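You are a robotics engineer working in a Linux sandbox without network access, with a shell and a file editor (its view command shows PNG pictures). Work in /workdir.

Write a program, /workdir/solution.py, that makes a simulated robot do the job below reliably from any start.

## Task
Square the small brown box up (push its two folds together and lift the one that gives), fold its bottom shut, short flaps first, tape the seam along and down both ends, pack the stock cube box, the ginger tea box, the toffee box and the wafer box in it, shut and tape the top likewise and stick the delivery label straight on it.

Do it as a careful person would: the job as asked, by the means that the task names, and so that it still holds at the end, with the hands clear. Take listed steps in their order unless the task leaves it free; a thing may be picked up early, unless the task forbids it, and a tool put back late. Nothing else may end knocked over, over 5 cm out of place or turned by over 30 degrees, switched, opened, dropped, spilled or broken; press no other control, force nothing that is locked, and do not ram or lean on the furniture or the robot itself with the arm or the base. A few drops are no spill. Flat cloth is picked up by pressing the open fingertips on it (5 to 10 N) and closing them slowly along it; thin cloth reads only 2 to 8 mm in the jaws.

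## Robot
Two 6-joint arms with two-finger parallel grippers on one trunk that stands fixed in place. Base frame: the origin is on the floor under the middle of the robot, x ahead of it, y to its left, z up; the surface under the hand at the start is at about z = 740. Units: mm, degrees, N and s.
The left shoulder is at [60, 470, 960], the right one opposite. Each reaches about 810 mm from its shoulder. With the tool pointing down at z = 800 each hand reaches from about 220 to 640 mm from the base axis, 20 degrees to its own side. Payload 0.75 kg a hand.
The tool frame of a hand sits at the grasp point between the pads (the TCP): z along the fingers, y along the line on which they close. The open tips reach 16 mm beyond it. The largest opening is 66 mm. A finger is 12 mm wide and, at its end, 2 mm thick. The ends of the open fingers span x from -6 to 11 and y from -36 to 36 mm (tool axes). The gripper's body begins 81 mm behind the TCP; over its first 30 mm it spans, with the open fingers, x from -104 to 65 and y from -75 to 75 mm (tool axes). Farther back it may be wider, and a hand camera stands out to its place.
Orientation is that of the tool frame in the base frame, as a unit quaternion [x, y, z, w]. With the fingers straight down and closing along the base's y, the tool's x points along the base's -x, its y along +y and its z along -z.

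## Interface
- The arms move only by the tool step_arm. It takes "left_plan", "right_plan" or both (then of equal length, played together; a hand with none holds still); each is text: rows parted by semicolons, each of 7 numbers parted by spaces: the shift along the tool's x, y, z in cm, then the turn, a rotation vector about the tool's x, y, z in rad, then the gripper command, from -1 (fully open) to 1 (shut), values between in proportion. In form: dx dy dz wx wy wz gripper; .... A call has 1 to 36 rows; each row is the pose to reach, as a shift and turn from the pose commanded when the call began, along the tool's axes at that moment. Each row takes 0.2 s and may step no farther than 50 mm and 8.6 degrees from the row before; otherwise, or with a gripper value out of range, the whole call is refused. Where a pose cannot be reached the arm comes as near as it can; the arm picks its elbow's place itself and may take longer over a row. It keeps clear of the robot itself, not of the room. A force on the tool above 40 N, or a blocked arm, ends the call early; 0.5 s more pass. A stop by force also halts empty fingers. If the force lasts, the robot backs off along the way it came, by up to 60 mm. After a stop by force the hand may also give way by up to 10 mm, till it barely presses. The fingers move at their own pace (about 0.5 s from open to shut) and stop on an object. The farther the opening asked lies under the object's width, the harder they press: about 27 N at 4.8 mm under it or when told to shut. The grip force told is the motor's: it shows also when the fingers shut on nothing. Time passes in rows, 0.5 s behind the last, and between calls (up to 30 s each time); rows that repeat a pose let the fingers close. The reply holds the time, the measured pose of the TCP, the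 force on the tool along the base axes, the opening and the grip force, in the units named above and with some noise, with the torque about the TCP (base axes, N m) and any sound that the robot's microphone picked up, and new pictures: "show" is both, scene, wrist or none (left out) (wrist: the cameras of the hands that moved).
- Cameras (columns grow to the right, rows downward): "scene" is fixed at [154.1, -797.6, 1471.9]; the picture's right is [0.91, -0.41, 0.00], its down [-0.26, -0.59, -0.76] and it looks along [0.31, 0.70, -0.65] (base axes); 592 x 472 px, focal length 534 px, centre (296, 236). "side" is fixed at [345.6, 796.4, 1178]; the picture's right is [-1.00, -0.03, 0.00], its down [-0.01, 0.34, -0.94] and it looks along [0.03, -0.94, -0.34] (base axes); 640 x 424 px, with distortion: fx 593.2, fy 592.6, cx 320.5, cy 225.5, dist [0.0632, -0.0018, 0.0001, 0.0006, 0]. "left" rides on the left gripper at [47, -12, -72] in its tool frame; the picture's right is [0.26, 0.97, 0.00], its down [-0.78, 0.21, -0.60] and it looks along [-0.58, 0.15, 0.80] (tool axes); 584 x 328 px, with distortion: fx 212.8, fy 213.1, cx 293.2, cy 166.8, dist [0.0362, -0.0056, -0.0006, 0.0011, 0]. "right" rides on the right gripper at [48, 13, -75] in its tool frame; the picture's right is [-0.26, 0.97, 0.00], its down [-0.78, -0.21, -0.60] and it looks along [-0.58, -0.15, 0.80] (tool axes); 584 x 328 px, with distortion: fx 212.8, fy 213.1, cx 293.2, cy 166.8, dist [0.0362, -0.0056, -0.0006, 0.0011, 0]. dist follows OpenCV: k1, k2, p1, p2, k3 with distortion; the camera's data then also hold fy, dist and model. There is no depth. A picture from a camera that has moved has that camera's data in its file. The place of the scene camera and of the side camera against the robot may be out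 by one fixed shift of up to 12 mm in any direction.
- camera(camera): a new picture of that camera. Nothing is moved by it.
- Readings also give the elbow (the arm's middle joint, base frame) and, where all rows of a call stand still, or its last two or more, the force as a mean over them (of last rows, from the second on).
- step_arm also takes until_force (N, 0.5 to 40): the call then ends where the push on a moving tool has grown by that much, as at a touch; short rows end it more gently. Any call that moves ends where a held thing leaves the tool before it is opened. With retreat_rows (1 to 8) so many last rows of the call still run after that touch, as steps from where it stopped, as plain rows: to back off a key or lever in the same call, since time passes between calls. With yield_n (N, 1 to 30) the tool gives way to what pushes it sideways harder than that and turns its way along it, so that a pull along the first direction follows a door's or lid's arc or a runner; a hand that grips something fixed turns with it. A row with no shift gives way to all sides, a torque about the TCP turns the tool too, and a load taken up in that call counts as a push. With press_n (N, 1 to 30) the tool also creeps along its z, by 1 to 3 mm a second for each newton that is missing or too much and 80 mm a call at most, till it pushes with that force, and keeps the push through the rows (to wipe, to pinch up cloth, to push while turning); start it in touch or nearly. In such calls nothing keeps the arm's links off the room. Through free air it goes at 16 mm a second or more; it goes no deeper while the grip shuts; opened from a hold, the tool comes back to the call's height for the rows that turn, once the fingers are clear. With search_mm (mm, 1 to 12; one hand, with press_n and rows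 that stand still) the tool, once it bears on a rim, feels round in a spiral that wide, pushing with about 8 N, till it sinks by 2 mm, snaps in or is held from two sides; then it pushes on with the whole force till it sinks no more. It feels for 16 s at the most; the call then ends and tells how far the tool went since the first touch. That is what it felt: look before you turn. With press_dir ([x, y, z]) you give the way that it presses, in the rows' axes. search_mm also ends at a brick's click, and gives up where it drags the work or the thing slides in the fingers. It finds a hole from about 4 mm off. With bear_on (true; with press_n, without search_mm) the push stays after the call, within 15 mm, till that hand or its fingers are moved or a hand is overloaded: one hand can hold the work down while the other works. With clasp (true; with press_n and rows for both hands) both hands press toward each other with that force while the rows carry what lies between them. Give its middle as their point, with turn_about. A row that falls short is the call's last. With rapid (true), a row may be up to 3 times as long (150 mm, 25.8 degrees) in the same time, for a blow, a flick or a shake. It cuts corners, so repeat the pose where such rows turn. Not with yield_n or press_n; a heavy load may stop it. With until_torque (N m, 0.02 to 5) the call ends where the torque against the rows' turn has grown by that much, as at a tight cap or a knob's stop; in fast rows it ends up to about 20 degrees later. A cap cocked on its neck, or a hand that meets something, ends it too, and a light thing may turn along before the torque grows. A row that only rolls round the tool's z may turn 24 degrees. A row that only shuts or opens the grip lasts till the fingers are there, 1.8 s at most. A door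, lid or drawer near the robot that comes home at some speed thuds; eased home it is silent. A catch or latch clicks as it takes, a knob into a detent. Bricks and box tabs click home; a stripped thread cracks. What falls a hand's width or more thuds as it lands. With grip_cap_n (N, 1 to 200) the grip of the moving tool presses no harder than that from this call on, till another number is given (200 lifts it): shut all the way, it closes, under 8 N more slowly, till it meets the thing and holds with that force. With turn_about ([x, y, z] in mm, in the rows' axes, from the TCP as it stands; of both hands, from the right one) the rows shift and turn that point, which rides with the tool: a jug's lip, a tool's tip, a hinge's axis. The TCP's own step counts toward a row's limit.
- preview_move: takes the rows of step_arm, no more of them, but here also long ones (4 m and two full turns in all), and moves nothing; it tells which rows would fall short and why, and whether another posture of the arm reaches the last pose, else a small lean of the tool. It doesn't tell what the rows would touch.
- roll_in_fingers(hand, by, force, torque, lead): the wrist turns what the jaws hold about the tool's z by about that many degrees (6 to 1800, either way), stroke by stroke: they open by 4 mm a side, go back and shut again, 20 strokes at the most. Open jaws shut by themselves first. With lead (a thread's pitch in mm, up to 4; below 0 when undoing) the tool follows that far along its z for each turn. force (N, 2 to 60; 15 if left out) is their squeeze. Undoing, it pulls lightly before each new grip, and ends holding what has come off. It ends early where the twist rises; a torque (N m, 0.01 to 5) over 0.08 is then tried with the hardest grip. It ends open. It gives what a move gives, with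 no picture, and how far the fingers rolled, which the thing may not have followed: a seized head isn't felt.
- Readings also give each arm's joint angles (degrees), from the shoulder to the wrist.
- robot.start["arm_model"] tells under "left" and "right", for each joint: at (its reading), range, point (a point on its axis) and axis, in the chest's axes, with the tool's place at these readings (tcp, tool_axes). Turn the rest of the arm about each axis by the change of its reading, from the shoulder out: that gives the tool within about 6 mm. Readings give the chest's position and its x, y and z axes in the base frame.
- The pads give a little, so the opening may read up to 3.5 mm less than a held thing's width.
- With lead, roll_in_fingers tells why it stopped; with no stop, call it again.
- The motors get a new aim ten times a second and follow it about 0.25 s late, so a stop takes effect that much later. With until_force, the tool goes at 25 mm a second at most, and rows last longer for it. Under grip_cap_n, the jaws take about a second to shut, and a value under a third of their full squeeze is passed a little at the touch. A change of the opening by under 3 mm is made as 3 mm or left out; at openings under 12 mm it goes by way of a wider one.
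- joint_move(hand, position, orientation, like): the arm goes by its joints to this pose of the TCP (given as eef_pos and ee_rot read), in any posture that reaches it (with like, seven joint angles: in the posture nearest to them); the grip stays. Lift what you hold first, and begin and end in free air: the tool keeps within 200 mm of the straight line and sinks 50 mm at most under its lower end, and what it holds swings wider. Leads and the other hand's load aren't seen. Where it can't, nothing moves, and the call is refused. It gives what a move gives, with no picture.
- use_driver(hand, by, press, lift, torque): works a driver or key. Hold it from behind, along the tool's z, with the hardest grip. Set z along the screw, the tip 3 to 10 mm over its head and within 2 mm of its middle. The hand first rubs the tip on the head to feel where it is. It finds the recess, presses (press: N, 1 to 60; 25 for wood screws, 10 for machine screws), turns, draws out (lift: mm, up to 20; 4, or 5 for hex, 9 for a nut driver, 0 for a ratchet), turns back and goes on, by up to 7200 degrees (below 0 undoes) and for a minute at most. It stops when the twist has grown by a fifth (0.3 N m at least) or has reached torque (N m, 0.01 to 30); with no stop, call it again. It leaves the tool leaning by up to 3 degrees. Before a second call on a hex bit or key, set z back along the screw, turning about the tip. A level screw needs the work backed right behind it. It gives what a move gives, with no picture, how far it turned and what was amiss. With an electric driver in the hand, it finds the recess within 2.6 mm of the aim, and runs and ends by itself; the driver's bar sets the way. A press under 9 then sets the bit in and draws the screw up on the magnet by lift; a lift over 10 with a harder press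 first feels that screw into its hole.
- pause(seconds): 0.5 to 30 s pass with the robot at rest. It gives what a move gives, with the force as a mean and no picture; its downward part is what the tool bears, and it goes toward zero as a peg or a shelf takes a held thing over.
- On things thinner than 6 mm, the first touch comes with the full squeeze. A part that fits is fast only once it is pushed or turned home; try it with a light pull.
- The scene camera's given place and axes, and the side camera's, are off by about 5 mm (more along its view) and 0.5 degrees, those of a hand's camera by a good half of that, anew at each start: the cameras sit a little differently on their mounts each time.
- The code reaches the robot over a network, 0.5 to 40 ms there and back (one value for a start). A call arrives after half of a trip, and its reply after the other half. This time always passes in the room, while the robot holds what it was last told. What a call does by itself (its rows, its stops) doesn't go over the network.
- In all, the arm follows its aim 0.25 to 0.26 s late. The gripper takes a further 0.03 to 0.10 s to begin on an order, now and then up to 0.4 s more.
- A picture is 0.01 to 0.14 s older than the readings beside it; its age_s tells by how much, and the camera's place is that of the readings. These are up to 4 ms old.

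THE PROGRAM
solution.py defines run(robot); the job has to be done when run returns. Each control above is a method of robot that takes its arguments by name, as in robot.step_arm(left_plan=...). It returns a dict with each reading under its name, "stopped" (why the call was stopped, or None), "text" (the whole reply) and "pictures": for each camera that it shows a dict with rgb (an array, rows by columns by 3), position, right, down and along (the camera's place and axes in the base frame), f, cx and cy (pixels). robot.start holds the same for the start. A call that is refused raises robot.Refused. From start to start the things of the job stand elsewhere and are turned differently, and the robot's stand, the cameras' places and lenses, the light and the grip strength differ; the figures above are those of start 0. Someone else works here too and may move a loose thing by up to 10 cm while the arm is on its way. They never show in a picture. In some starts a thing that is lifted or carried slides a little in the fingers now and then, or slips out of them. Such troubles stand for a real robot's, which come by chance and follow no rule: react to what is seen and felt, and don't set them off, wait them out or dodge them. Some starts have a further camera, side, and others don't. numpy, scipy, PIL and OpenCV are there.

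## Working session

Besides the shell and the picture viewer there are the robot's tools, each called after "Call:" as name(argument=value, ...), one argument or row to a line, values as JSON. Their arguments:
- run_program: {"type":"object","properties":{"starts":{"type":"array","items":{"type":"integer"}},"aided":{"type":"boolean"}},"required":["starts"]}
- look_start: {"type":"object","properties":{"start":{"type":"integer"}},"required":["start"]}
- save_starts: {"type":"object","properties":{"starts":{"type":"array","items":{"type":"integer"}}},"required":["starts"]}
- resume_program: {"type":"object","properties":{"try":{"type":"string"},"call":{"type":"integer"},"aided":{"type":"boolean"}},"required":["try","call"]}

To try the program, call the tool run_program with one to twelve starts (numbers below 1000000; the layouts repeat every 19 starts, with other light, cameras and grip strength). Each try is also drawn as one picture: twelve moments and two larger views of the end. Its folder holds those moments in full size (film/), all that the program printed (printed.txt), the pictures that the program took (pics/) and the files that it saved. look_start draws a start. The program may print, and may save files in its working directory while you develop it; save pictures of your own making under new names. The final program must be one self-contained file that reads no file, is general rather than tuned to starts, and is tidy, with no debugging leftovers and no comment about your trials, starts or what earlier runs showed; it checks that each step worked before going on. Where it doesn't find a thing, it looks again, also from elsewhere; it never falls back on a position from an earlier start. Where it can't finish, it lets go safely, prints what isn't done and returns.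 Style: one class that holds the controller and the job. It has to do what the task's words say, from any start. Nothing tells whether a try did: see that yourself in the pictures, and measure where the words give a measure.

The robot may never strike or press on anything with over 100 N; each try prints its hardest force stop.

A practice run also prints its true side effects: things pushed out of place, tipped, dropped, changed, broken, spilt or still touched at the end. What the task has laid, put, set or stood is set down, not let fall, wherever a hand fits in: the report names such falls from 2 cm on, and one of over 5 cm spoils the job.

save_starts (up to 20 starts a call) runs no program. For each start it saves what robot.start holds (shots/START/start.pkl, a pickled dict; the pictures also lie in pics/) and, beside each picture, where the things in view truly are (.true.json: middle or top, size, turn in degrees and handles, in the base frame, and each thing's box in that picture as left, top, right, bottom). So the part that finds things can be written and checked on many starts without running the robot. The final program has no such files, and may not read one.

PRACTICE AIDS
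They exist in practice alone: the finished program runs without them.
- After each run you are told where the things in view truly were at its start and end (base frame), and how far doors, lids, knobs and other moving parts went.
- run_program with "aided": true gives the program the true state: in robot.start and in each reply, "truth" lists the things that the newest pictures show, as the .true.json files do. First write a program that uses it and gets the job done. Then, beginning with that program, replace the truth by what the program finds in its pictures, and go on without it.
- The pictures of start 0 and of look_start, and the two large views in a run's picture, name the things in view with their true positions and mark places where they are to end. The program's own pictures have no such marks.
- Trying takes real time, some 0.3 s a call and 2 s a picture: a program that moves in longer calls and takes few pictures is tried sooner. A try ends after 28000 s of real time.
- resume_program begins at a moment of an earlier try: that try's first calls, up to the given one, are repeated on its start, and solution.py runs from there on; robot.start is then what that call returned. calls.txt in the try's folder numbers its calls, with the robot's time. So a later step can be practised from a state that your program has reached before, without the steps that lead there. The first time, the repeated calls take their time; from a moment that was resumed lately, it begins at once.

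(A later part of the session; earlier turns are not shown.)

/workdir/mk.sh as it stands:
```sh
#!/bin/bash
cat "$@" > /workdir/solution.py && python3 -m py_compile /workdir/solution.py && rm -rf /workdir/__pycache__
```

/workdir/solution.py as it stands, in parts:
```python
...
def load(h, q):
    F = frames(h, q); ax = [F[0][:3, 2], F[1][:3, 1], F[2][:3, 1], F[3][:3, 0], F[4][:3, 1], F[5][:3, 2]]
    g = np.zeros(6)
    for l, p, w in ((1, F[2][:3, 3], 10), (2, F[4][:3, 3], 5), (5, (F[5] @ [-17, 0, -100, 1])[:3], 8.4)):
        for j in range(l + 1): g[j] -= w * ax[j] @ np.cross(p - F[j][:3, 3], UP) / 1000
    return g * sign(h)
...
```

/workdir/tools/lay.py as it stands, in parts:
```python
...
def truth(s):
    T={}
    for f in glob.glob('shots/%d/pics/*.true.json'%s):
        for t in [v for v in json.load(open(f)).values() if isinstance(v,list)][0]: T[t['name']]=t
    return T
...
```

```bash
cd /workdir && mkdir -p src && cat > src/a_geom.py <<'EOF'
"""Squares a flat carton, tapes its bottom, packs four small boxes, tapes its top and labels it.

Lengths are in mm, angles in degrees (joint angles in radians), poses are 4 x 4 matrices.
"""
import itertools
import math

import cv2
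import numpy as np
from scipy.ndimage import map_coordinates
from scipy.optimize import least_squares
from scipy.spatial.transform import Rotation

EX, EY, UP = np.eye(3)
TABLE = 740.0


# ------------------------------------------------------------------ geometry

def unit(v):
    return np.asarray(v, float) / np.linalg.norm(v, axis=-1, keepdims=True)


def sin(deg):
    return np.sin(np.radians(deg))


def cos(deg):
    return np.cos(np.radians(deg))


def heading(v):
    return math.degrees(math.atan2(v[1], v[0]))


def wrap(deg, period=360):
    return (deg + period / 2) % period - period / 2


def rot(axis, deg):
    return cv2.Rodrigues(unit(axis) * math.radians(deg))[0]


def rotvec(R):
    return Rotation.from_matrix(R).as_rotvec()


def pose(p=(0, 0, 0), R=np.eye(3)):
    T = np.eye(4)
    T[:3, :3], T[:3, 3] = R, p
    return T


def inv(T):
    return pose(-T[:3, :3].T @ T[:3, 3], T[:3, :3].T)


def apply(T, points):
    return np.asarray(points, float) @ T[:3, :3].T + T[:3, 3]


def axes(z, x=None, y=None):
    """The rotation with this z axis whose x (or y) axis lies nearest to the one given."""
    z = unit(z)
    y = unit(np.cross(z, np.cross(y, z) if x is None else x))
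    return np.column_stack([np.cross(y, z), y, z])


def shifted(T, d):
    return pose(T[:3, 3] + d, T[:3, :3])


def back(T, mm):
    return shifted(T, -mm * T[:3, 2])


def about(point, axis, deg):
    return pose(point, rot(axis, deg)) @ pose(-np.asarray(point, float))


def between(A, B, share):
    turn = cv2.Rodrigues(share * rotvec(A[:3, :3].T @ B[:3, :3]))[0]
    return pose(A[:3, 3] + share * (B[:3, 3] - A[:3, 3]), A[:3, :3] @ turn)


def apart(A, B):
    """Distance and angle between two poses."""
    c = (np.sum(A[:3, :3] * B[:3, :3]) - 1) / 2
    return np.linalg.norm(A[:3, 3] - B[:3, 3]), math.degrees(math.acos(max(-1, min(1, c))))


def lean(toward, deg):
    """Straight down, then leant so as to point toward a level direction."""
    return unit(toward) * sin(deg) - UP * cos(deg)


def tip(point, R):
    """The tool pose that has its fingertips at this point."""
    return back(pose(point, R), 16)


def block(T, low, high):
    """A solid block, as its middle pose and half sizes."""
    return T @ pose(np.add(low, high) / 2), np.abs(np.subtract(high, low)) / 2


def block_distance(points, solid):
    d = np.abs(apply(inv(solid[0]), points)) - solid[1]
    return np.linalg.norm(np.maximum(d, 0), axis=-1) + np.minimum(d.max(-1), 0)


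# ------------------------------------------------------------------ the arms

SIDE = {'left': 1, 'right': -1}
OTHER = {'left': 'right', 'right': 'left'}
JOINT_LOW = np.radians([-172, -100, 6, -172, -102, -172])
JOINT_HIGH = np.radians([172, 67, 172, 172, 122, 172])
JOINT_AXIS = (2, 1, 1, 0, 1, 0)
JOINT_SIGN = {h: np.array([-s, 1, 1, -s, 1, -s]) for h, s in SIDE.items()}
SHOULDER = {h: np.array([60, 470 * s, 960.0]) for h, s in SIDE.items()}
LINKS = np.array([[0, 0, 0], [59.55, 0, 300], [200, 0, 0], [100, 0, 0], [199.74, 0, 0], [0, 0, 0]])
FLANGE = np.array([[0, 0, 1.0], [0, 1, 0], [-1, 0, 0]])
DOWN = axes(-UP, y=EY)
OPEN = 66.0
MOUNT = {'left': pose([46.8, -13.8, -75.4], axes([-.577, .154, .802], x=[.259, .966, 0])),
         'right': pose([49.6, 12.9, -75.4], axes([-.577, -.154, .802], x=[-.259, .966, 0]))}


def chain(hand, q):
    """For joint angles (..., 6): a point on and the direction of each axis, and the tool's rotation."""
    q = np.asarray(q) * JOINT_SIGN[hand] - [0, 0, math.pi / 2, 0, 0, 0]
    R = np.broadcast_to(np.eye(3), q.shape[:-1] + (3, 3)).copy()
    p = np.broadcast_to(SHOULDER[hand], q.shape[:-1] + (3,))
    points, directions = [], []
    for j, axis in enumerate(JOINT_AXIS):
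        points.append(p)
        directions.append(R[..., axis] * JOINT_SIGN[hand][j])
        a, b, c, s = (axis + 1) % 3, (axis + 2) % 3, np.cos(q[..., j, None]), np.sin(q[..., j, None])
        R[..., a], R[..., b] = c * R[..., a] + s * R[..., b], c * R[..., b] - s * R[..., a]
        p = p + R @ LINKS[j]
    return np.stack(points, -2), np.stack(directions, -2), R @ FLANGE


def forward(hand, q):
    points, _, R = chain(hand, q)
    return pose(points[5], R)


def inverse(hand, T):
    """Both elbow-up postures that put the tool at T, joint ends disregarded."""
    R = T[:3, :3] @ FLANGE.T
    wrist = T[:3, 3] - LINKS[4, 0] * R[:, 0] - SHOULDER[hand]
    upper, fore, span = np.linalg.norm(LINKS[1]), 300.0, np.linalg.norm(wrist)
    if not 20 < span < upper + fore - 1e-6:
        return []
    crank = math.atan2(LINKS[1, 0], LINKS[1, 2])
    q0 = math.atan2(wrist[1], wrist[0])
    q1 = math.acos(wrist[2] / span) - crank - math.acos((upper ** 2 + span ** 2 - fore ** 2) / (2 * upper * span))
    q2 = math.pi + crank - math.acos((upper ** 2 + fore ** 2 - span ** 2) / (2 * upper * fore))
    M = (rot(UP, math.degrees(q0)) @ rot(EY, math.degrees(q1 + q2) - 90)).T @ R
    return [JOINT_SIGN[hand] * [q0, q1, q2, math.atan2(s * M[1, 0], -s * M[2, 0]),
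                                s * math.acos(max(-1, min(1, M[0, 0]))), math.atan2(s * M[0, 1], s * M[0, 2])]
            for s in (1, -1)]


def lag(hand, q, way, load):
    """How far the soft joints rest from their aim: sag under weight, and friction against their last way."""
    points, directions, R = chain(hand, q)
    torque = np.zeros(6)
    for joints, at, weight in ((2, points[2], 10), (3, points[4], 5), (6, points[5] + R @ [-17, 0, -100], 8.4),
                               (6, points[5] + R @ load[:3], load[3])):
        torque[:joints] -= weight * np.sum(directions * np.cross(at - points, UP), 1)[:joints] / 1000
    sag = torque * [0, .137, .09, .45, .35, 0] + [0, .18, 0, 0, 0, 0]
    rub = np.array([.15, .52 + .055 * torque[1], .38, .13, .17, .13])
    return np.radians(sag - way * rub)


def hand_balls(hand, opening):
    """Balls (x, y, z, radius in the tool frame) that cover the fingers, the gripper and its cameras."""
    finger = [(0, 2, 12, 4), (0, 4, 0, 8), (-7, 7, -15, 9), (7, 7, -15, 9), (-13, 11, -33, 12), (13, 11, -33, 12),
              (-12, 14, -55, 15), (12, 14, -55, 15), (0, 16, -72, 20)]
    balls = [(x, s * (opening / 2 + y), z, r) for x, y, z, r in finger for s in (1, -1)]
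    balls += [(x, y, -92, 19) for x in (-12, 12) for y in (-58, -30, 0, 30, 58)]
    balls += [(53, -13 * SIDE[hand], -72, 14), (50, -13 * SIDE[hand], -90, 14), (-85, 0, -120, 30),
              (-45, 0, -115, 22), (0, 0, -125, 33), (0, 0, -160, 30), (0, 0, -200, 35)]
    return np.array(balls, float)

EOF
cat > src/c_ctrl.py <<'EOF'

class Trouble(Exception):
    """A step could not be done."""


class Packer:
    """The two arms, what is known of the table, and the job."""

    def __init__(self, robot):
        self.robot = robot
        self.reading = robot.start
        self.random = np.random.default_rng(0)
        # Calibration: joint offsets, shift of the arm's base, pose of the camera on the hand.
        self.offset = {h: np.zeros(6) for h in SIDE}
        self.base = {h: np.zeros(3) for h in SIDE}
        self.mount = dict(MOUNT)
        # Control: wanted joint readings, their last direction, a correction, and the pose last commanded.
        self.wanted = {h: self.joints(h) for h in SIDE}
        self.way = {h: np.zeros(6) for h in SIDE}
        self.trim = {h: np.zeros(6) for h in SIDE}
        self.load = {h: np.zeros(4) for h in SIDE}
        self.command = {h: forward(h, q - lag(h, q, 0, self.load[h])) for h, q in self.wanted.items()}
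        self.opening = {h: OPEN for h in SIDE}
        # The room: blocks by the name of their thing, and balls round what each hand holds.
        self.solids = {'stand': [block(pose(), [-200, -800, 700], [175, 800, 836])]}
        self.held = {h: np.zeros((0, 4)) for h in SIDE}

    # -------------------------------------------------------------- where the arms are

    def joints(self, hand):
        return np.radians(np.delete(self.reading[hand + '_joint angles'], 2))

    def tool(self, hand, q):
        return shifted(forward(hand, q + self.offset[hand]), self.base[hand])

    def at(self, hand):
        return self.tool(hand, self.joints(hand))

    def aim(self, hand):
        return self.tool(hand, self.wanted[hand])

    def postures(self, hand, T):
        found = [q - self.offset[hand] for q in inverse(hand, shifted(T, -self.base[hand]))]
        return [q for q in found if (q > JOINT_LOW).all() and (q < JOINT_HIGH).all()]

    def balls(self, hand, path, opening=None):
        """Centres (postures x balls x 3) and radii of the balls round an arm, its hand and its load."""
        points, _, R = chain(hand, np.atleast_2d(path) + self.offset[hand])
        points = points + self.base[hand]
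        local = np.vstack([hand_balls(hand, self.opening[hand] if opening is None else opening), self.held[hand]])
        share = np.linspace(.15, 1, 6)[:, None]
        fore = points[:, 4:5] + share * (points[:, 2:3] - points[:, 4:5])
        centres = points[:, 5:6] + local[:, :3] @ R.transpose(0, 2, 1)
        return np.concatenate([centres, fore], 1), np.r_[local[:, 3], [36] * 6]

    def clearance(self, hand, path, ignore=(), opening=None, other=None):
        """For each posture, the least distance to the table, the things on it and the other arm."""
        centres, radii = self.balls(hand, path, opening)
        room = np.full(centres.shape[:2], 999.0) if 'table' in ignore else centres[..., 2] - TABLE
        for name, solids in self.solids.items():
            for solid in solids if name not in ignore else ():
                room = np.minimum(room, block_distance(centres, solid))
        if 'arm' not in ignore:
            theirs, sizes = self.balls(OTHER[hand], self.wanted[OTHER[hand]] if other is None else other)
            square = (centres ** 2).sum(-1)[..., None] + (theirs ** 2).sum(-1)[:, None] \
                - 2 * centres @ theirs.transpose(0, 2, 1)
            room = np.minimum(room, (np.sqrt(np.maximum(square, 0)) - sizes).min(-1))
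        return (room - radii).min(1)

    # -------------------------------------------------------------- planning

    def follow(self, hand, q, poses, counts):
        """The joint path from q along straight lines through poses, or None if the arm cannot follow."""
        path, start = [q], self.tool(hand, q)
        for T, count in zip(poses, counts):
            done, step = 0.0, 1 / count
            while done < 1 - 1e-9:
                found = self.postures(hand, between(start, T, min(1, done + step)))
                found = [f for f in found if np.abs(f - path[-1]).max() < .25]
                if found:
                    path.append(found[0])
                    done, step = done + step, min(2 * step, 1 / count)
                elif step * count > .2:
                    step /= 2
                else:
                    return None
            start = T
        return np.array(path)

    @staticmethod
    def counts(start, poses, mm, deg):
        steps = [apart(A, B) for A, B in zip([start] + poses, poses)]
        return [max(1, math.ceil(max(far / mm, turn / deg))) for far, turn in steps]

    def ways(self, hand, poses):
        """The joint paths, one for each posture of the wrist that can do it, through these poses."""
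        counts = self.counts(poses[0], poses[1:], 30, 7)
        paths = [self.follow(hand, q, poses[1:], counts) for q in self.postures(hand, poses[0])]
        return [p for p in paths if p is not None]

    @staticmethod
    def ease(path):
        """Degrees to spare along a path: to the joint ends, a stretched elbow and a straight wrist."""
        return math.degrees(min((path - JOINT_LOW).min(), (JOINT_HIGH - path).min(), path[:, 2].min() - .4,
                                np.abs(path[:, 4]).min() + .05))

    def route(self, hand, goal, ignore=()):
        """Corners of a joint path to the goal posture that keeps clear of everything."""
        start, scale = self.wanted[hand], np.array([500, 500, 400, 200, 250, 120])
        ends = np.array([start, goal])
        at_ends = self.clearance(hand, ends, ignore)

        def length(a, b):
            return np.linalg.norm((a - b) * scale, axis=-1)

        def free(a, b):
            path = np.linspace(a, b, int(length(a, b) / 12) + 2)
            straight = path[np.abs(path[:, 4]) < .17, 3]
            if len(straight) and np.ptp(straight) > .5:
                return False
            needed = np.minimum((at_ends - 2 + .15 * length(path[:, None], ends)).min(1), 22)
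            return (self.clearance(hand, path, ignore) >= needed).all()

        if free(start, goal):
            return [start, goal]
        trees = [[[start]], [[goal]]]
        for attempt in range(1200):
            mine, theirs = trees[attempt % 2], trees[1 - attempt % 2]
            branch = mine[self.random.integers(len(mine))]
            new = branch[-1] + self.random.uniform(0, .4) * (theirs[0][0] - branch[-1])
            new = new + (self.random.normal(size=6) - [0, 1, .5, 0, 0, 0]) * self.random.uniform(20, 110) / scale
            new = np.clip(new, np.maximum(JOINT_LOW, [-1, -.9, .5, -9, -9, -9]), np.minimum(JOINT_HIGH, [1.8, 9, 2.7, 9, 9, 9]))
            if abs(new[4]) < .2 or not free(branch[-1], new):
                continue
            mine.append(branch + [new])
            nearest = min(theirs, key=lambda b: length(b[-1], new) * self.random.uniform(.6, 1))
            if free(new, nearest[-1]):
                corners = (mine[-1] + nearest[::-1])[::1 - 2 * (attempt % 2)]
                short = [0]
                while short[-1] < len(corners) - 1:
                    short.append(next(k for k in range(len(corners) - 1, short[-1], -1)
                                      if k == short[-1] + 1 or free(corners[short[-1]], corners[k])))
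                return [corners[k] for k in short]
        raise Trouble('the %s arm has no free way' % hand)

    # -------------------------------------------------------------- moving

    def call(self, control, **arguments):
        reply = getattr(self.robot, control)(**arguments)
        if 'clock' in reply:
            self.reading = reply
        return reply

    def play(self, paths, **options):
        """Plays joint paths of equal length, aiming past sag and friction. True if nothing stopped it."""
        for first in range(0, len(next(iter(paths.values()))), 36):
            plans = {}
            for hand, path in paths.items():
                origin, rows = inv(self.command[hand]), []
                for q in path[first:first + 36]:
                    self.way[hand] = np.clip(self.way[hand] + np.degrees(q - self.wanted[hand]) / .1, -1, 1)
                    self.wanted[hand] = q
                    self.command[hand] = forward(hand, q + self.trim[hand] - lag(hand, q, self.way[hand], self.load[hand]))
                    step = origin @ self.command[hand]
                    row = [*step[:3, 3] / 10, *rotvec(step[:3, :3]), 1 - 2 * self.opening[hand] / OPEN]
                    rows.append(' '.join('%.6f' % v for v in row))
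                plans[hand + '_plan'] = ';'.join(rows)
            reply = self.call('step_arm', **plans, **options)
            if reply['stopped'] or 'out of reach' in reply['text']:
                for hand in paths:
                    self.wanted[hand], self.way[hand], self.trim[hand] = self.joints(hand), np.zeros(6), np.zeros(6)
                    self.command[hand] = forward(hand, self.wanted[hand])
                return False
        return True

    def move(self, targets, mm=24, deg=5, **options):
        """Moves hands along straight lines, each to a pose or through a list of poses, mm and deg a row."""
        targets = {h: [T] if isinstance(T, np.ndarray) else list(T) for h, T in targets.items()}
        counts = np.max([self.counts(self.aim(h), T, mm, deg) for h, T in targets.items()], 0)
        paths = {h: [self.wanted[h]] for h in targets}
        for leg, count in enumerate(counts):
            for count in (count, 2 * count, 4 * count):
                legs = {h: self.follow(h, paths[h][-1], [T[leg]], [count]) for h, T in targets.items()}
                if any(p is None for p in legs.values()):
                    raise Trouble('a move is out of reach')
                if len({len(p) for p in legs.values()}) == 1:
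                    break
            for hand, path in legs.items():
                paths[hand] += list(path[1:]) + [path[-1]] * (max(map(len, legs.values())) - len(path))
        return self.play({h: p[1:] for h, p in paths.items()}, **options)

    def travel(self, hand, goal, ignore=(), pace=1.0):
        """Takes an arm round whatever is in its way to a posture."""
        self.trim[hand] = np.zeros(6)
        for _ in range(3):
            corners, path = self.route(hand, goal, ignore), []
            for a, b in zip(corners, corners[1:]):
                poses = [forward(hand, q) for q in np.linspace(a, b, 13)]
                far, turn = 12 * np.max([apart(A, B) for A, B in zip(poses, poses[1:])], 0)
                count = math.ceil(max(far / 36, turn / 6.8, np.abs(a - b).max() / .2, .5) / pace)
                path += [a + (b - a) * .3 / count] + list(np.linspace(a, b, count + 1)[1:])
            if self.play({hand: path}) and np.abs(self.joints(hand) - goal).max() < .1:
                return
            self.wanted[hand] = self.joints(hand)
        raise Trouble('the %s arm is held up' % hand)

    def reach(self, hand, poses, ignore=(), pace=1.0):
        """Travels to the first of some poses, in the posture from which the rest are best followed."""
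        paths = self.ways(hand, [poses] if isinstance(poses, np.ndarray) else poses)
        if not paths:
            raise Trouble('a place is out of the %s arm\'s reach' % hand)
        best = max(paths, key=lambda p: min(self.ease(p), 15) - np.abs(p[0] - self.wanted[hand]).sum())
        self.travel(hand, best[0], ignore, pace)

    def settle(self, *hands):
        """Makes up for what friction still holds the joints back."""
        for hand in hands:
            error = self.wanted[hand] - self.joints(hand)
            self.trim[hand] = self.trim[hand] + np.where(error * self.way[hand] > 0, error, 0)
        self.play({h: [self.wanted[h]] for h in hands})

    def jaws(self, hand, opening, **options):
        self.opening[hand] = opening
        self.play({hand: [self.wanted[hand]] * 2}, **options)
        return self.reading[hand + '_width']
EOF
cat > dev/dev.py <<'EOF'

import pickle, copy, os, sys, time, json, glob
np.set_printoptions(precision=1, suppress=True, linewidth=200)
BOX = 'small brown box'; GUN = 'red tape gun'
CAL = {14: {'left': ([0.58, 0.16, -0.21, -1.47, 0.73, 0.54], [2.81, 1.14, -0.34], [3.89, 0.92, -1.22, -0.23, 0.09, 0.03]), 'right': ([-0.28, 0.34, 0.01, 0.17, 1.78, -2.11], [6.31, 3.36, 1.95], [-1.63, -2.21, 0.02, 0.01, 0.04, 0.06])},
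       9: {'left': ([0.48, 0.13, -0.14, -1.39, 2.03, 1.8], [6.86, -0.15, -1.77], [3.53, -1.6, 3.56, 0, -0.32, -0.22]), 'right': ([-0.19, 0.29, -0.75, 1.05, -3.46, -3.8], [-16.41, 0.32, -0.52], [3.01, -0.58, 2.34, -0.07, -0.02, 0.01])},
       4: {'left': ([0.66, 0.52, -0.81, -1.32, -3.4, 4.07], [-10.55, -0.43, 0.76], [3.29, 0.65, -4.82, 0.2, -0.16, -0.15]), 'right': ([-0.88, -0.39, 0.38, 2.55, -0.03, -0.78], [-0.21, 0.72, 0.43], [-0.03, 0.59, 4.35, -0.21, -0.18, -0.15])}}
class Dev(Packer):
    """logging, truth and resume; mark(name) stores the state so that resume=(try, name) goes on from there"""
    def __init__(self, robot, cal=None, resume=None, old=None):
        self.n = 0; self.truth = {}
        if resume or old: robot_start = robot.start
        if resume:
            self.__dict__.update(pickle.load(open('/workdir/runs/%s/%s.pkl' % resume, 'rb'))); self.robot = robot
        elif old:
            l = [l for l in pickle.load(open('/workdir/runs/%s/log.pkl' % old[0], 'rb')) if l['n'] == old[1]][-1]
            robot.start = l['state']; Packer.__init__(self, robot); self.n = old[1]
            self.command, self.way, self.trim, self.wanted, self.truth = [dict(l[k]) for k in ('cmd', 'way', 'trim', 'qd', 'truth')]
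            self.opening = {h: (1 - g) * 33 for h, g in l['grip'].items()}
        else:
            Packer.__init__(self, robot)
            for t in robot.start.get('truth') or []: self.truth[t['name']] = dict(t, n=0)
        if cal is not None:
            for h in SIDE:
                o, b, m = CAL[cal][h]; self.offset[h] = np.radians(o); self.base[h] = np.array(b)
                self.mount[h] = pose(m[:3]) @ MOUNT[h] @ pose(R=Rotation.from_rotvec(m[3:], degrees=True).as_matrix())
    def call(self, control, **a):
        self.n += 1
        r = Packer.call(self, control, **a)
        for t in r.get('truth') or []: self.truth[t['name']] = dict(t, n=self.n)
        for line in r['text'].split('\n'):
            k = line.split(':')[0]
            if not (k.startswith(('left_', 'right_', 'chest', 'clock', 'taken', 'stops so far')) or 'allow a turn' in k): print('  >', self.n, line[:250])
        return r
    def mark(self, name):
        d = {k: v for k, v in self.__dict__.items() if k != 'robot'}
        d['reading'] = {k: v for k, v in self.reading.items() if k != 'pictures'}
        pickle.dump(d, open(name + '.pkl', 'wb')); print('MARK', name, 'call', self.n, 't=%.0f' % self.reading['clock'])
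    def snap(self, cam, name=None):
        r = self.call('camera', camera=cam); p = r['pictures'][cam]
        cv2.imwrite('%03d_%s.png' % (self.n, name or cam), p['rgb'][:, :, ::-1])
        pickle.dump(dict(p=p, cam=cam, q={h: self.joints(h) for h in SIDE}, truth=r.get('truth'), offset=self.offset, base=self.base, mount=self.mount, width={h: self.reading[h + '_width'] for h in SIDE}), open('%03d_%s.pk' % (self.n, name or cam), 'wb'))
        return p
    def tell(self, tag, hands='lr', things=()):
        r = self.reading; s = '%d %s t=%.0f' % (self.n, tag, r['clock'])
        for h in SIDE:
            if h[0] in hands: s += ' | %s %s e%s F%s w%.1f' % (h[0].upper(), self.at(h)[:3, 3].round().astype(int), (self.at(h)[:3, 3] - self.aim(h)[:3, 3]).round().astype(int), np.round(r[h + '_contact_force']).astype(int), r[h + '_width'])
        ang = {''.join(w[0] for w in n.split()[3:]): t['now'] for n, t in sorted(self.truth.items()) if 'now' in t and t['n'] == self.n}
        s += ' | ' + ' '.join('%s %.0f' % a for a in ang.items() if abs(a[1]) > .5 and (a[0] not in ('bw', 'rw') or 'lw' not in ang))
        for n in things:
            t = self.truth.get(n)
            if t and t['n'] == self.n: s += ' | %s %s y%d t%d %s' % (n[:5], np.array(t['centre'], int), t['yaw'], t['tilt'], np.array(t.get('handles', []), int).ravel())
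        print(' '.join(s.split()))
    def true_box(self, fresh=1):
        """origin in the middle, X left->right, Y to the top flaps, Z front->back"""
        M = {'front': (0, 0, -76.75), 'back': (0, 0, 76.75), 'left': (-111.75, 0, 0), 'right': (111.75, 0, 0)}; A = []; P = []
        last = max(t['n'] for n, t in self.truth.items() if n.startswith(BOX))
        for n, t in self.truth.items():
            w = n.split()[3:]
            if not n.startswith(BOX) or t['n'] < last - fresh + 1 or w == ['inside']: continue
            if not w: A.append(M['front']); P.append(t['centre'])
            elif w[1] == 'wall': A.append(M[w[0]]); P.append(t['centre'])
            else: A.append(np.add(M[w[0]], [0, (51 if w[0] in ('front', 'back') else 47) * (1 if w[1] == 'top' else -1), 0])); P.append(t['pivot'])
        A, P = np.array(A, float), np.array(P, float)
        R = Rotation.align_vectors(P - P.mean(0), A - A.mean(0))[0].as_matrix()
        return pose(P.mean(0) - R @ A.mean(0), R)
    def true_solids(self):
        for n, t in self.truth.items():
            if 'size' in t and 'centre' in t and not n.startswith(BOX):
                self.solids[n] = [(pose(t['centre'], rot(UP, t['yaw'])), np.array(t['size']) / 2)]
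EOF
cat > tools/dry2.py <<'EOF'
import sys,pickle,numpy as np,os,traceback,time
ns={};exec(compile(open('/workdir/solution.py').read(),'/workdir/solution.py','exec'),ns);B=ns['Dev'];SIDE=ns['SIDE']
class R:
    class Refused(Exception):pass
    start=pickle.load(open('/workdir/shots/%s/start.pkl'%(sys.argv[1] if len(sys.argv)>1 else 14),'rb'))
def call(s,control,**a):
    r=dict(s.reading);r['text']='clock';r['stopped']=None;r.pop('truth',None);n=0
    for h in SIDE:
        r[h+'_joint angles']=np.insert(np.degrees(s.wanted[h]),2,0)
        if h+'_plan' in a:
            A=np.array([[0]*7]+[[float(v) for v in x.split()] for x in a[h+'_plan'].split(';')]);n=len(A)
            Rr=ns['Rotation'].from_rotvec(A[:,3:6]);d=np.linalg.norm(np.diff(A[:,:3],axis=0),axis=1).max()*10;t=np.degrees((Rr[:-1].inv()*Rr[1:]).magnitude()).max()
            if d>50 or t>8.6: print('STEP TOO LONG',h,d,t)
    r['clock']+=.2*n+.3;s.reading=r;return r
B.call=call;B.snap=lambda *a,**k:None;B.mark=lambda s,n:None
last=[None]
def tell(s,tag,hands='lr',things=()):
    t=' '.join('%s %s c%d'%(h[0],np.degrees(s.wanted[h]).round().astype(int),s.clearance(h,s.wanted[h],('box',))[0]) for h in SIDE if h[0] in hands)
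    if t and t!=last[0]: print(tag,'t%d'%s.reading['clock'],' '.join(t.split()))
    last[0]=t
B.tell=tell;t0=time.time()
try: ns['run'](R())
except ns['Trouble'] as e: print('ERR',e,[f.lineno for f in traceback.extract_tb(sys.exc_info()[2])],traceback.extract_tb(sys.exc_info()[2])[1].line)
print('cpu %.1f'%(time.time()-t0))
EOF
cat > exp/e10.py <<'EOF'
def run(robot):
    b = Dev(robot, 14, old=('009_start14', 29)); b.true_solids(); b.solids[GUN] = [(pose([414, -486, 769], rot(UP, 10)), np.array([154, 63, 29]))]
    T0 = b.true_box(); T0 = pose([*T0[:2, 3], TABLE + 78.5], rot(UP, heading(T0[:, 0]))); X, Y = T0[:3, 0], T0[:3, 1]
    b.solids['box'] = [block(T0, [-114, -127, -79], [114, 127, 79])]
    b.tell('start')
    def F(a, r=55):
        p = np.array([-112, -47, 10]) + r * np.array([sin(a), -cos(a), 0]) + 5 * np.array([-cos(a), -sin(a), 0])
        return tip(apply(T0, p), axes(lean(X + .9 * Y, 62), x=-UP))
    b.move({'left': shifted(b.aim('left'), -15 * X + 40 * UP)}); b.opening['left'] = 0
    P = [F(k) for k in range(-20, 101, 10)]
    b.reach('left', P); b.tell('flap')
    b.move({'left': P[1:]}); b.snap('scene'); b.tell('fold')
    b.move({'left': back(b.aim('left'), 100)}); b.tell('off')
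    b.move({'right': shifted(b.aim('right'), X * 30 + UP * 15)}, mm=6); b.snap('scene'); b.tell('free')
    T0 = b.true_box(); T0 = pose([*T0[:2, 3], TABLE + 78.5], rot(UP, heading(T0[:, 0])))
    def C(T, h, gap, beta):
        s = SIDE[h]
        return T @ tip([-s * (113.5 + gap + 5 * abs(sin(beta))), 0, -s * 20], axes([s * cos(beta), 0, -sin(beta)], x=[0, 0, -1]))
    both = lambda *a: {h: C(a[0], h, *a[1:]) for h in SIDE}
    T1 = shifted(T0, [0, -60, 110]); T2 = T1 @ pose(R=rot(EX, -90)); T3 = T2.copy(); T3[2, 3] = 740 + 127
    K = [(T0, 20, 42), (T0, -8, 42), (T1, -8, 42), (between(T1, T2, .6), -8, 25), (T2, -8, 0), (T3, -8, 0), (T3, 30, 0)]
    b.opening['left'] = OPEN
    for h in SIDE: b.reach(h, [C(k[0], h, *k[1:]) for k in K])
    b.tell('near'); b.mark('near')
    for k, mm in zip(K[1:], (4, 12, 12, 12, 8, 5)):
        b.move(both(*k), mm=mm, deg=4); b.snap('scene'); b.tell('k'); D = inv(k[0]) @ b.true_box(); print('  slip', D[:3, 3], np.degrees(rotvec(D[:3, :3])))
    b.snap('side'); b.mark('stood')
EOF
cat > mk2.sh <<'EOF'
#!/bin/bash
cd /workdir; ./mk.sh src/[a-y]_*.py dev/dev.py "$@"
EOF
chmod +x mk2.sh; ./mk2.sh exp/e10.py && python3 tools/dry2.py 14 | grep -v slip
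```

```text
start t72 l [ 36 14 96 39 51 -73] c177 r [ 31 13 110 29 46 -76] c140
flap t77 l [ 67 24 135 26 -43 -10] c16 r [ 31 13 110 29 46 -76] c140
fold t80 l [ 64 33 114 30 -31 -18] c41 r [ 31 13 110 29 46 -76] c140
off t81 l [ 68 16 133 35 -34 -20] c40 r [ 31 13 110 29 46 -76] c140
free t83 l [ 68 16 133 35 -34 -20] c40 r [ 27 9 112 29 49 -79] c155
near t94 l [ 36 35 105 -98 -39 59] c35 r [ 17 20 123 72 46 -127] c97
k t96 l [ 39 37 100 -100 -37 63] c40 r [ 21 21 121 74 44 -125] c97
k t98 l [ 44 30 86 -123 -41 97] c150 r [ 12 4 119 57 58 -107] c176
k t102 l [ 37 42 82 -92 -70 114] c88 r [ 5 28 104 69 90 -76] c115
k t104 l [ 41 38 103 -55 -66 121] c84 r [ 3 30 121 92 87 -59] c84
k t107 l [ 41 47 100 -52 -70 115] c27 r [ 3 41 119 93 87 -68] c34
k t109 l [ 37 45 107 -55 -74 113] c21 r [ -4 41 119 87 89 -68] c19
cpu 0.3
```

Call:
resume_program(
  try="009_start14",
  call=29,
  aided=true,
)

```text
start 14: the program ran to its end; ended at 125 s after 24 calls; force stops 2, the hardest at 45 N; side effects: none; picture: runs/017_start14/film.png
truly, at the start (base frame, mm): small brown box middle [390.0, -75.0, 742.0], turned -90.0 degrees; stock cube box middle [315.0, 94.0, 755.0], turned -118.0 degrees; small brown box inside top [345.0, -75.0, 818.0], turned -90.0 degrees; ginger tea box middle [398.0, 232.0, 760.0], turned 8.0 degrees; toffee box middle [455.0, 147.0, 756.0], turned -86.0 degrees; wafer box middle [436.0, 321.0, 759.0], turned 7.0 degrees; delivery label middle [545.0, 180.0, 815.0], turned -90.0 degrees; label feeder middle [571.0, 180.0, 777.0], turned -90.0 degrees; small brown box left bottom flap middle [305.0, -40.0, 748.0], turned to 0.0 degrees (shut 90.0, open 0.0); small brown box front bottom flap middle [301.0, -75.0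, 742.0], turned to 0.0 degrees (shut 90.0, open 0.0); small brown box left wall middle [390.0, -40.0, 748.0], turned to 2.0 degrees (shut 90.0, open 0.0); small brown box back bottom flap middle [301.0, -225.0, 751.0], turned to 0.0 degrees (shut 90.0, open 0.0); small brown box back wall middle [390.0, -225.0, 751.0], turned to 178.0 degrees (shut 90.0, open 0.0); small brown box right bottom flap middle [305.0, -260.0, 744.0], turned to -0.0 degrees (shut 90.0, open 0.0); small brown box left top flap middle [475.0, -40.0, 748.0], turned to 0.0 degrees (shut 90.0, open 0.0); small brown box front top flap middle [479.0, -75.0, 742.0], turned to 0.0 degrees (shut 90.0, open 0.0)
truly, at the end (base frame, mm): stock cube box middle [315.0, 94.0, 755.0], turned -118.0 degrees; ginger tea box middle [398.0, 232.0, 760.0], turned 8.0 degrees; toffee box middle [455.0, 147.0, 756.0], turned -86.0 degrees; wafer box middle [436.0, 321.0, 759.0], turned 7.0 degrees; delivery label middle [545.0, 180.0, 815.0], turned -90.0 degrees; small brown box left wall middle [399.0, -45.0, 820.0], turned to 77.4 degrees (shut 90.0, open 0.0); small brown box left bottom flap middle [320.0, -63.0, 819.0], turned to 37.2 degrees (shut 90.0, open 0.0); small brown box right wall middle [388.0, -268.0, 819.0], turned to 77.4 degrees (shut 90.0, open 0.0); small brown box right top flap middle [473.0, -272.0, 815.0], turned to -0.0 degrees (shut 90.0, open 0.0); small brown box back wall middle [396.0, -173.0, 894.0], turned to 102.6 degrees (shut 90.0, open 0.0); small brown box left top flap middle [483.0, -49.0, 816.0], turned to 0.0 degrees (shut 90.0, open 0.0); small brown box back top flap middle [485.0, -177.0, 890.0], turned to 0.1 degrees (shut 90.0, open 0.0); small brown box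 right bottom flap middle [303.0, -264.0, 823.0], turned to -0.0 degrees (shut 90.0, open 0.0); small brown box back bottom flap middle [308.0, -168.0, 899.0], turned to -0.8 degrees (shut 90.0, open 0.0); small brown box front bottom flap middle [302.0, -136.0, 744.0], turned to -6.8 degrees (shut 90.0, open 0.0); red tape gun middle [414.0, -486.0, 769.0], turned 10.0 degrees
truly, parts that move: small brown box left bottom flap turns from 90 (shut) to 0 (open) degrees: 0 at the start, 0 to 77.7 on the way, 37.2 at the end; small brown box front bottom flap turns from 90 (shut) to 0 (open) degrees: 0 at the start, -8.4 to 0.6 on the way, -6.8 at the end; small brown box left wall turns from 90 (shut) to 0 (open) degrees: 2 at the start, 2 to 91.1 on the way, 77.4 at the end; small brown box back bottom flap turns from 90 (shut) to 0 (open) degrees: 0 at the start, -1.3 to 0.7 on the way, -0.8 at the end; small brown box back wall turns from 90 (shut) to 0 (open) degrees: 178 at the start, 88.9 to 178 on the way, 102.6 at the end; small brown box right bottom flap turns from 90 (shut) to 0 (open) degrees: -0 at the start, -0 to -0 on the way, -0 at the end; small brown box left top flap turns from 90 (shut) to 0 (open) degrees: 0 at the start, 0 to 0 on the way, 0 at the end; small brown box front top flap turns from 90 (shut) to 0 (open) degrees: 0 at the start, 0 to 1.9 on the way, 1.3 at the end
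29 start t=73 | L [393 102 968] e[ 1 0 -5] F[-2 0 -3] w0.0 | R [ 399 -188 910] e[ 7 2 14] F[ 0 -4 15] w65.6 | lw 91
31 flap t=78 | L [290 77 837] e[0 1 1] F[-2 3 2] w0.0 | R [ 399 -188 910] e[ 7 2 14] F[ 0 -3 14] w65.6 | fbf 1 lw 91
33 fold t=81 | L [334 -3 834] e[-10 0 -2] F[-9 10 2] w0.0 | R [ 401 -189 909] e[ 9 0 14] F[ 0 -8 14] w65.6 | bbf 1 fbf 1 lbf 78 lw 91
34 off t=82 | L [286 61 881] e[ 1 -2 -2] F[ 3 -3 -3] w0.0 | R [ 399 -187 909] e[ 7 2 14] F[ 1 -2 15] w65.6 | bbf -1 fbf 1 lbf 38 lw 91
36 free t=84 | L [286 62 881] e[ 1 -1 -2] F[ 2 -2 -2] w0.0 | R [ 391 -219 909] e[ 0 1 -2] F[ 3 2 -1] w65.9 | bbf -1 fbf -3 ftf 1 lbf 38 lw 82
40 near t=109 | L [395 70 810] e[-3 2 1] F[-3 3 2] w65.6 | R [ 388 -230 850] e[-1 0 1] F[-3 -2 1] w65.9 | bbf -1 fbf -3 ftf 1 lbf 38 lw 82
MARK near call 40 t=109
42 k t=111 | L [401 45 808] e[ 3 5 -1] F[-3 6 1] w65.6 | R [ 390 -205 850] e[ 0 -4 1] F[-3 -6 2] w65.9 | bbf -1 fbf -3 ftf 1 lbf 38 lw 82
  slip [ 1.1  0.  21.1] [-1.1 -8.4  0.3]
44 k t=114 | L [399 -18 914] e[ 1 2 -6] F[-1 1 -2] w65.6 | R [ 391 -262 958] e[ 2 0 -1] F[ 0 0 -2] w65.9 | bbf -1 ftf 2 lbf 38 lw 80
  slip [  11.6    0.7 -109.3] [-1.9  2.8  0.5]
46 k t=118 | L [387 -18 920] e[ 0 0 -1] F[ 0 -1 1] w65.6 | R [ 412 -264 945] e[0 0 1] F[-4 0 2] w65.9 | bbf -1 fbf -5 ftf 2 lbf 38 lw 80
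  slip [ 11.6  88.9 -63.7] [52.1  2.5  1.5]
48 k t=120 | L [377 -20 925] e[-1 -1 -4] F[ 4 -3 -4] w65.6 | R [ 416 -265 938] e[ 6 -2 9] F[ 6 -1 12] w64.3 | bbf -1 lbf 37 lw 86
  slip [  8.6 104.   -4.2] [90.   4.1  2.7]
  > 49 stopped in row 6 (right hand): the force on the tool passed its limit at 45 N (the readings are from after the stop); the commanded pose is now the measured one
50 k t=122 | L [376 -20 893] e[0 0 0] F[ 2 -1 -2] w65.6 | R [ 420 -266 939] e[0 0 0] F[ 0 -2 7] w64.6 | bbf -1 fbf -3 ftf 1 lbf 37 lw 82
  slip [ 7.3 48.1 -2.7] [88.7  2.1  1. ]
  > 51 stopped in row 12 (right hand): the force on the tool passed its limit at 40 N (the readings are from after the stop); the commanded pose is now the measured one
52 k t=125 | L [377 2 885] e[0 0 0] F[0 1 0] w65.6 | R [ 424 -294 934] e[0 0 0] F[ 1 0 -2] w61.8 | bbf -1 fbf -8 lbf 38 lw 75
  slip [21.4 46.8  0.2] [86.7  3.8  1.7]
MARK stood call 53 t=125
```

```bash
cd /workdir && R=runs/017_start14; python3 - <<'EOF'
import cv2,numpy as np
R='/workdir/runs/017_start14/'
o=[cv2.resize(cv2.imread(R+f+'_scene.png')[110:400,130:430],None,fx=1.7,fy=1.7,interpolation=cv2.INTER_CUBIC) for f in ('033','042','044')]
cv2.imwrite('/workdir/view/a.png',np.hstack(o))
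EOF
cat $R/calls.txt | sed -n 28,45p | cut -c1-100
```

```text
28 72.7 s step_arm
29 72.7 s camera
30 73.7 s step_arm
31 77.7 s step_arm
32 80.7 s step_arm
33 80.7 s camera
34 82.3 s step_arm
35 84.0 s step_arm
36 84.0 s camera
37 91.9 s step_arm
38 99.7 s step_arm
39 101.6 s step_arm
40 109.1 s step_arm
41 111.1 s step_arm
42 111.1 s camera
43 113.9 s step_arm
44 113.9 s camera
45 117.5 s step_arm
```

View /workdir/view/a.png

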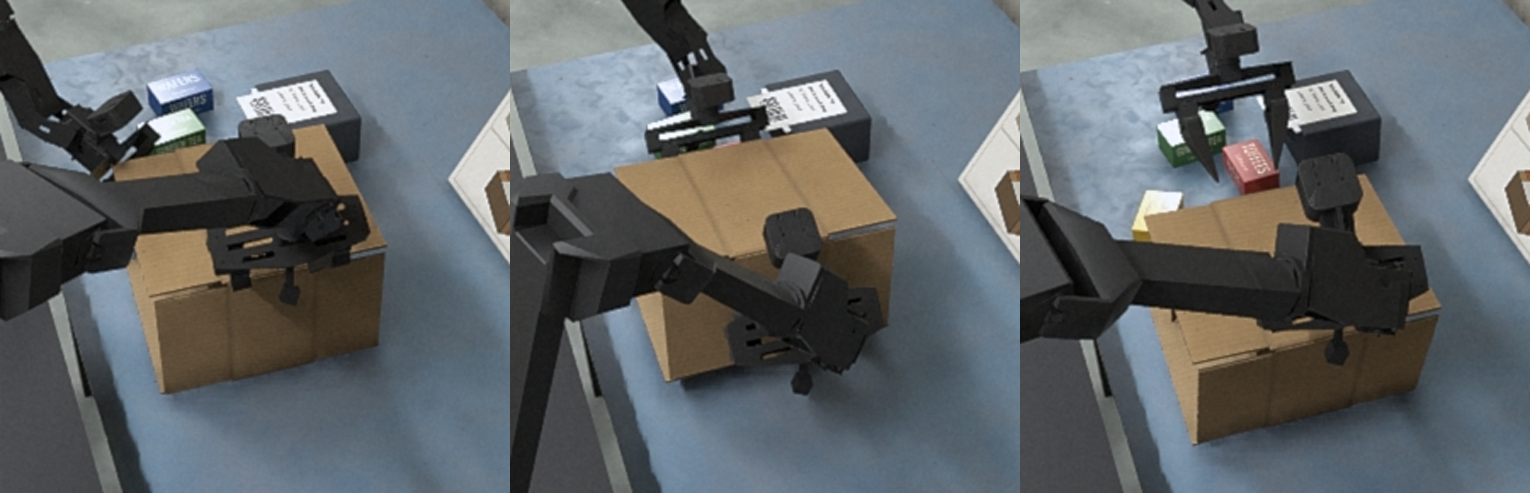

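```bash
cd /workdir && cat > exp/e11.py <<'EOF'
def run(robot):
    b = Dev(robot, 14, ('017_start14', 'near'))
    def w():
        print('   walls', [b.truth[BOX + n]['centre'] for n in (' left wall', ' right wall', ' back wall')])
    b.snap('scene'); w()
    T0 = b.true_box(); T0 = pose([*T0[:2, 3], TABLE + 78.5], rot(UP, heading(T0[:, 0]))); print(T0[:3, 3], heading(T0[:, 0]))
    def C(T, h, gap, beta):
        s = SIDE[h]
        return T @ tip([-s * (113.5 + gap + 5 * abs(sin(beta))), 0, 0], axes([s * cos(beta), 0, -sin(beta)], x=[0, 0, -1]))
    both = lambda *a: {h: C(a[0], h, *a[1:]) for h in SIDE}
    b.move(both(T0, 20, 25))
    for g in (4, -4, -10, -16):
        b.move(both(T0, g, 25), mm=3); b.snap('scene'); b.tell('gap %d' % g); w()
    for z in (20, 60):
        b.move(both(shifted(T0, z * UP), -16, 25), mm=6); b.snap('scene'); b.tell('lift'); w()
    b.call('pause', seconds=5); b.snap('scene'); b.tell('wait'); w(); b.mark('lifted')
    for g in (-12, -9, -6, -4, -2):
        b.move(both(shifted(T0, 20 * UP), g, 25), mm=6); b.call('pause', seconds=1); b.tell('gap %d' % g); w()
EOF
./mk2.sh exp/e11.py && python3 tools/dry2.py 14 | grep -v walls | tail -4
```

```text
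gap -6 t122 l [ 35 37 103 101 49 -137] c47 r [ 15 28 125 92 59 -149] c73
gap -4 t123 l [ 35 37 103 101 49 -137] c46 r [ 14 28 126 92 59 -149] c73
gap -2 t124 l [ 35 37 104 101 49 -137] c46 r [ 14 28 126 92 59 -149] c73
cpu 0.1
```

Call:
resume_program(
  try="017_start14",
  call=40,
  aided=true,
)

```text
start 14: the program ran to its end; ended at 137 s after 26 calls; force stops 0; side effects: order carton right is still touched; order carton left is still touched; picture: runs/018_start14/film.png
truly, at the start (base frame, mm): small brown box middle [390.0, -75.0, 742.0], turned -90.0 degrees; stock cube box middle [315.0, 94.0, 755.0], turned -118.0 degrees; small brown box inside top [345.0, -75.0, 818.0], turned -90.0 degrees; ginger tea box middle [398.0, 232.0, 760.0], turned 8.0 degrees; toffee box middle [455.0, 147.0, 756.0], turned -86.0 degrees; wafer box middle [436.0, 321.0, 759.0], turned 7.0 degrees; delivery label middle [545.0, 180.0, 815.0], turned -90.0 degrees; label feeder middle [571.0, 180.0, 777.0], turned -90.0 degrees; small brown box left bottom flap middle [305.0, -40.0, 748.0], turned to 0.0 degrees (shut 90.0, open 0.0); small brown box front bottom flap middle [301.0, -75.0, 742.0], turned to 0.0 degrees (shut 90.0, open 0.0); small brown box left wall middle [390.0, -40.0, 748.0], turned to 2.0 degrees (shut 90.0, open 0.0); small brown box back bottom flap middle [301.0, -225.0, 751.0], turned to 0.0 degrees (shut 90.0, open 0.0); small brown box back wall middle [390.0, -225.0, 751.0], turned to 178.0 degrees (shut 90.0, open 0.0); small brown box right bottom flap middle [305.0, -260.0, 744.0], turned to -0.0 degrees (shut 90.0, open 0.0); small brown box left top flap middle [475.0, -40.0, 748.0], turned to 0.0 degrees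 (shut 90.0, open 0.0); small brown box front top flap middle [479.0, -75.0, 742.0], turned to 0.0 degrees (shut 90.0, open 0.0)
truly, at the end (base frame, mm): small brown box middle [397.0, -40.0, 749.0], turned -91.0 degrees; stock cube box middle [314.0, 111.0, 755.0], turned -116.0 degrees; ginger tea box middle [398.0, 232.0, 760.0], turned 8.0 degrees; toffee box middle [455.0, 147.0, 756.0], turned -86.0 degrees; wafer box middle [436.0, 321.0, 759.0], turned 7.0 degrees; delivery label middle [545.0, 180.0, 815.0], turned -90.0 degrees; small brown box left wall middle [401.0, 38.0, 816.0], turned to 61.9 degrees (shut 90.0, open 0.0); small brown box right wall middle [398.0, -186.0, 820.0], turned to 61.9 degrees (shut 90.0, open 0.0); small brown box right bottom flap middle [313.0, -185.0, 823.0], turned to -0.0 degrees (shut 90.0, open 0.0); small brown box left bottom flap middle [317.0, 28.0, 814.0], turned to 19.0 degrees (shut 90.0, open 0.0); small brown box left top flap middle [485.0, 37.0, 812.0], turned to 0.0 degrees (shut 90.0, open 0.0); small brown box right top flap middle [483.0, -186.0, 816.0], turned to -0.0 degrees (shut 90.0, open 0.0); small brown box back wall middle [402.0, -107.0, 887.0], turned to 118.1 degrees (shut 90.0, open 0.0); small brown box back bottom flap middle [313.0, -106.0, 891.0], turned to -1.2 degrees (shut 90.0, open 0.0); small brown box back top flap middle [491.0, -108.0, 883.0], turned to 0.0 degrees (shut 90.0, open 0.0); small brown box front bottom flap middle [308.0, -40.0, 748.0], turned to -7.2 degrees (shut 90.0, open 0.0)
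truly, parts that move: small brown box left bottom flap turns from 90 (shut) to 0 (open) degrees: 0 at the start, 0 to 77.7 on the way, 19 at the end; small brown box front bottom flap turns from 90 (shut) to 0 (open) degrees: 0 at the start, -11.7 to 0.6 on the way, -7.2 at the end; small brown box left wall turns from 90 (shut) to 0 (open) degrees: 2 at the start, 2 to 91.1 on the way, 61.9 at the end; small brown box back bottom flap turns from 90 (shut) to 0 (open) degrees: 0 at the start, -1.3 to 0.7 on the way, -1.2 at the end; small brown box back wall turns from 90 (shut) to 0 (open) degrees: 178 at the start, 88.9 to 178 on the way, 118.1 at the end; small brown box right bottom flap turns from 90 (shut) to 0 (open) degrees: -0 at the start, -0 to -0 on the way, -0 at the end; small brown box left top flap turns from 90 (shut) to 0 (open) degrees: 0 at the start, 0 to 0 on the way, 0 at the end; small brown box front top flap turns from 90 (shut) to 0 (open) degrees: 0 at the start, 0 to 0.9 on the way, 0.9 at the end
395.0, -91.0, 895.0]]
46 gap -4 t=114 | L [399 48 826] e[1 3 1] F[-4 8 2] w65.6 | R [ 391 -209 826] e[ 1 -2 1] F[-2 -5 2] w65.9 | bbf -1 fbf -4 ftf 1 lbf 38 lw 81
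   walls [[397.0, 29.0, 820.0], [391.0, -194.0, 821.0], [396.0, -94.0, 897.0]]
48 gap -10 t=114 | L [402 44 825] e[ 4 5 -1] F[-3 9 2] w65.6 | R [ 391 -205 826] e[ 1 -3 0] F[-4 -7 3] w65.9 | bbf -1 fbf -12 ftf 1 lbf 38 lw 72
   walls [[400.0, 24.0, 825.0], [398.0, -195.0, 868.0], [404.0, -94.0, 922.0]]
50 gap -16 t=116 | L [397 34 825] e[0 2 0] F[-3 4 2] w65.6 | R [ 390 -196 826] e[-1 -1 1] F[-4 -3 2] w65.9 | bbf -1 fbf -11 ftf 1 lbf 22 lw 57
   walls [[400.0, 15.0, 821.0], [400.0, -199.0, 884.0], [404.0, -112.0, 927.0]]
52 lift t=117 | L [398 34 844] e[ 0 1 -1] F[ 3 -1 -3] w65.6 | R [ 389 -196 842] e[-1 0 -3] F[ 4 -1 -3] w65.9 | bbf -1 fbf -11 ftf 1 lbf 22 lw 57
   walls [[400.0, 19.0, 821.0], [400.0, -195.0, 885.0], [404.0, -107.0, 927.0]]
54 lift t=119 | L [398 32 883] e[ 0 0 -2] F[ 3 -2 -2] w65.6 | R [ 389 -197 882] e[-1 -1 -3] F[ 2 0 -3] w65.9 | bbf -1 fbf -10 ftf 1 lbf 22 lw 57
   walls [[400.0, 28.0, 821.0], [401.0, -184.0, 889.0], [404.0, -97.0, 929.0]]
56 wait t=125 | L [398 32 883] e[ 0 0 -2] F[ 2 0 -2] w65.6 | R [ 389 -197 882] e[-1 -1 -3] F[ 3 0 -4] w65.9 | bbf -1 fbf -10 ftf 1 lbf 21 lw 57
   walls [[400.0, 28.0, 821.0], [400.0, -184.0, 889.0], [404.0, -97.0, 929.0]]
MARK lifted call 56 t=125
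58 gap -12 t=128 | L [398 38 844] e[ 0 2 -1] F[-1 1 2] w65.6 | R [ 390 -201 844] e[ 0 -1 -1] F[-2 -1 2] w65.9 | bbf -1 fbf -9 lbf 20 lw 58
   walls [[400.0, 27.0, 819.0], [400.0, -193.0, 857.0], [403.0, -110.0, 909.0]]
60 gap -9 t=131 | L [397 40 844] e[-1 0 -2] F[ 4 -3 -3] w65.6 | R [ 390 -203 844] e[ 0 0 -1] F[1 0 0] w65.9 | bbf -1 fbf -8 lbf 20 lw 59
   walls [[400.0, 29.0, 818.0], [398.0, -192.0, 850.0], [402.0, -109.0, 905.0]]
62 gap -6 t=133 | L [396 43 843] e[-2 1 -2] F[ 4 -3 -3] w65.6 | R [ 390 -206 844] e[ 0 0 -2] F[ 3 0 -2] w65.9 | bbf -1 fbf -8 ftf 1 lbf 19 lw 61
   walls [[400.0, 34.0, 817.0], [399.0, -189.0, 836.0], [402.0, -108.0, 897.0]]
64 gap -4 t=135 | L [397 45 843] e[-1 1 -2] F[ 3 -3 -4] w65.6 | R [ 389 -208 843] e[ 0 0 -2] F[ 4 0 -4] w65.9 | bbf -1 fbf -8 ftf 1 lbf 19 lw 61
   walls [[400.0, 37.0, 816.0], [399.0, -186.0, 826.0], [402.0, -107.0, 890.0]]
66 gap -2 t=138 | L [397 46 843] e[-2 -1 -2] F[ 3 -4 -2] w65.6 | R [ 389 -210 844] e[ 0 -1 -2] F[ 3 1 -4] w65.9 | bbf -1 fbf -7 ftf 1 lbf 19 lw 62
   walls [[401.0, 38.0, 816.0], [398.0, -186.0, 820.0], [402.0, -107.0, 887.0]]
```

```bash
cd /workdir && cat > exp/e12.py <<'EOF'
def run(robot):
    b = Dev(robot, 14); h = 'right'
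    for name, p in (('table', np.array([560, -300, 740.])), ('carton', np.array([390, -150, 752.5]))):
        r = unit((p - SHOULDER[h]) * [1, 1, 0]); t = np.cross(UP, r)
        for a, op in ((0, OPEN), (25, OPEN), (-25, OPEN), (25, 0)):
            if name == 'table' and a < 0: continue
            R = axes(lean(r, a), y=t); b.opening[h] = op
            P = lambda s, z: tip(p + s * t + z * UP, R)
            b.reach(h, P(0, 30))
            for z in ((20, -14) if a == 0 else (-12,)):
                b.move({h: P(0, z)}, mm=6); out = []
                for s in (25, -25):
                    b.move({h: P(s, z)}, mm=5); F = b.reading[h + '_contact_force']
                    out.append('Ft %.1f Fz %.1f lag %.1f z %.1f' % (F @ t, F[2], (b.at(h) - b.aim(h))[:3, 3] @ t, apply(b.at(h), [0, 0, 16])[2] - p[2]))
                print(name, a, op, z, out, b.truth[BOX + ' left wall']['centre'])
                b.move({h: P(0, z)}, mm=8)
            b.move({h: P(0, 40)})
EOF
./mk2.sh exp/e12.py && python3 tools/dry2.py 14 2>&1| tail -2
```

```text
                               ~~~~~~~^^^^^^^^^^^^^^^^^^^^
KeyError: 'small brown box left wall'
```

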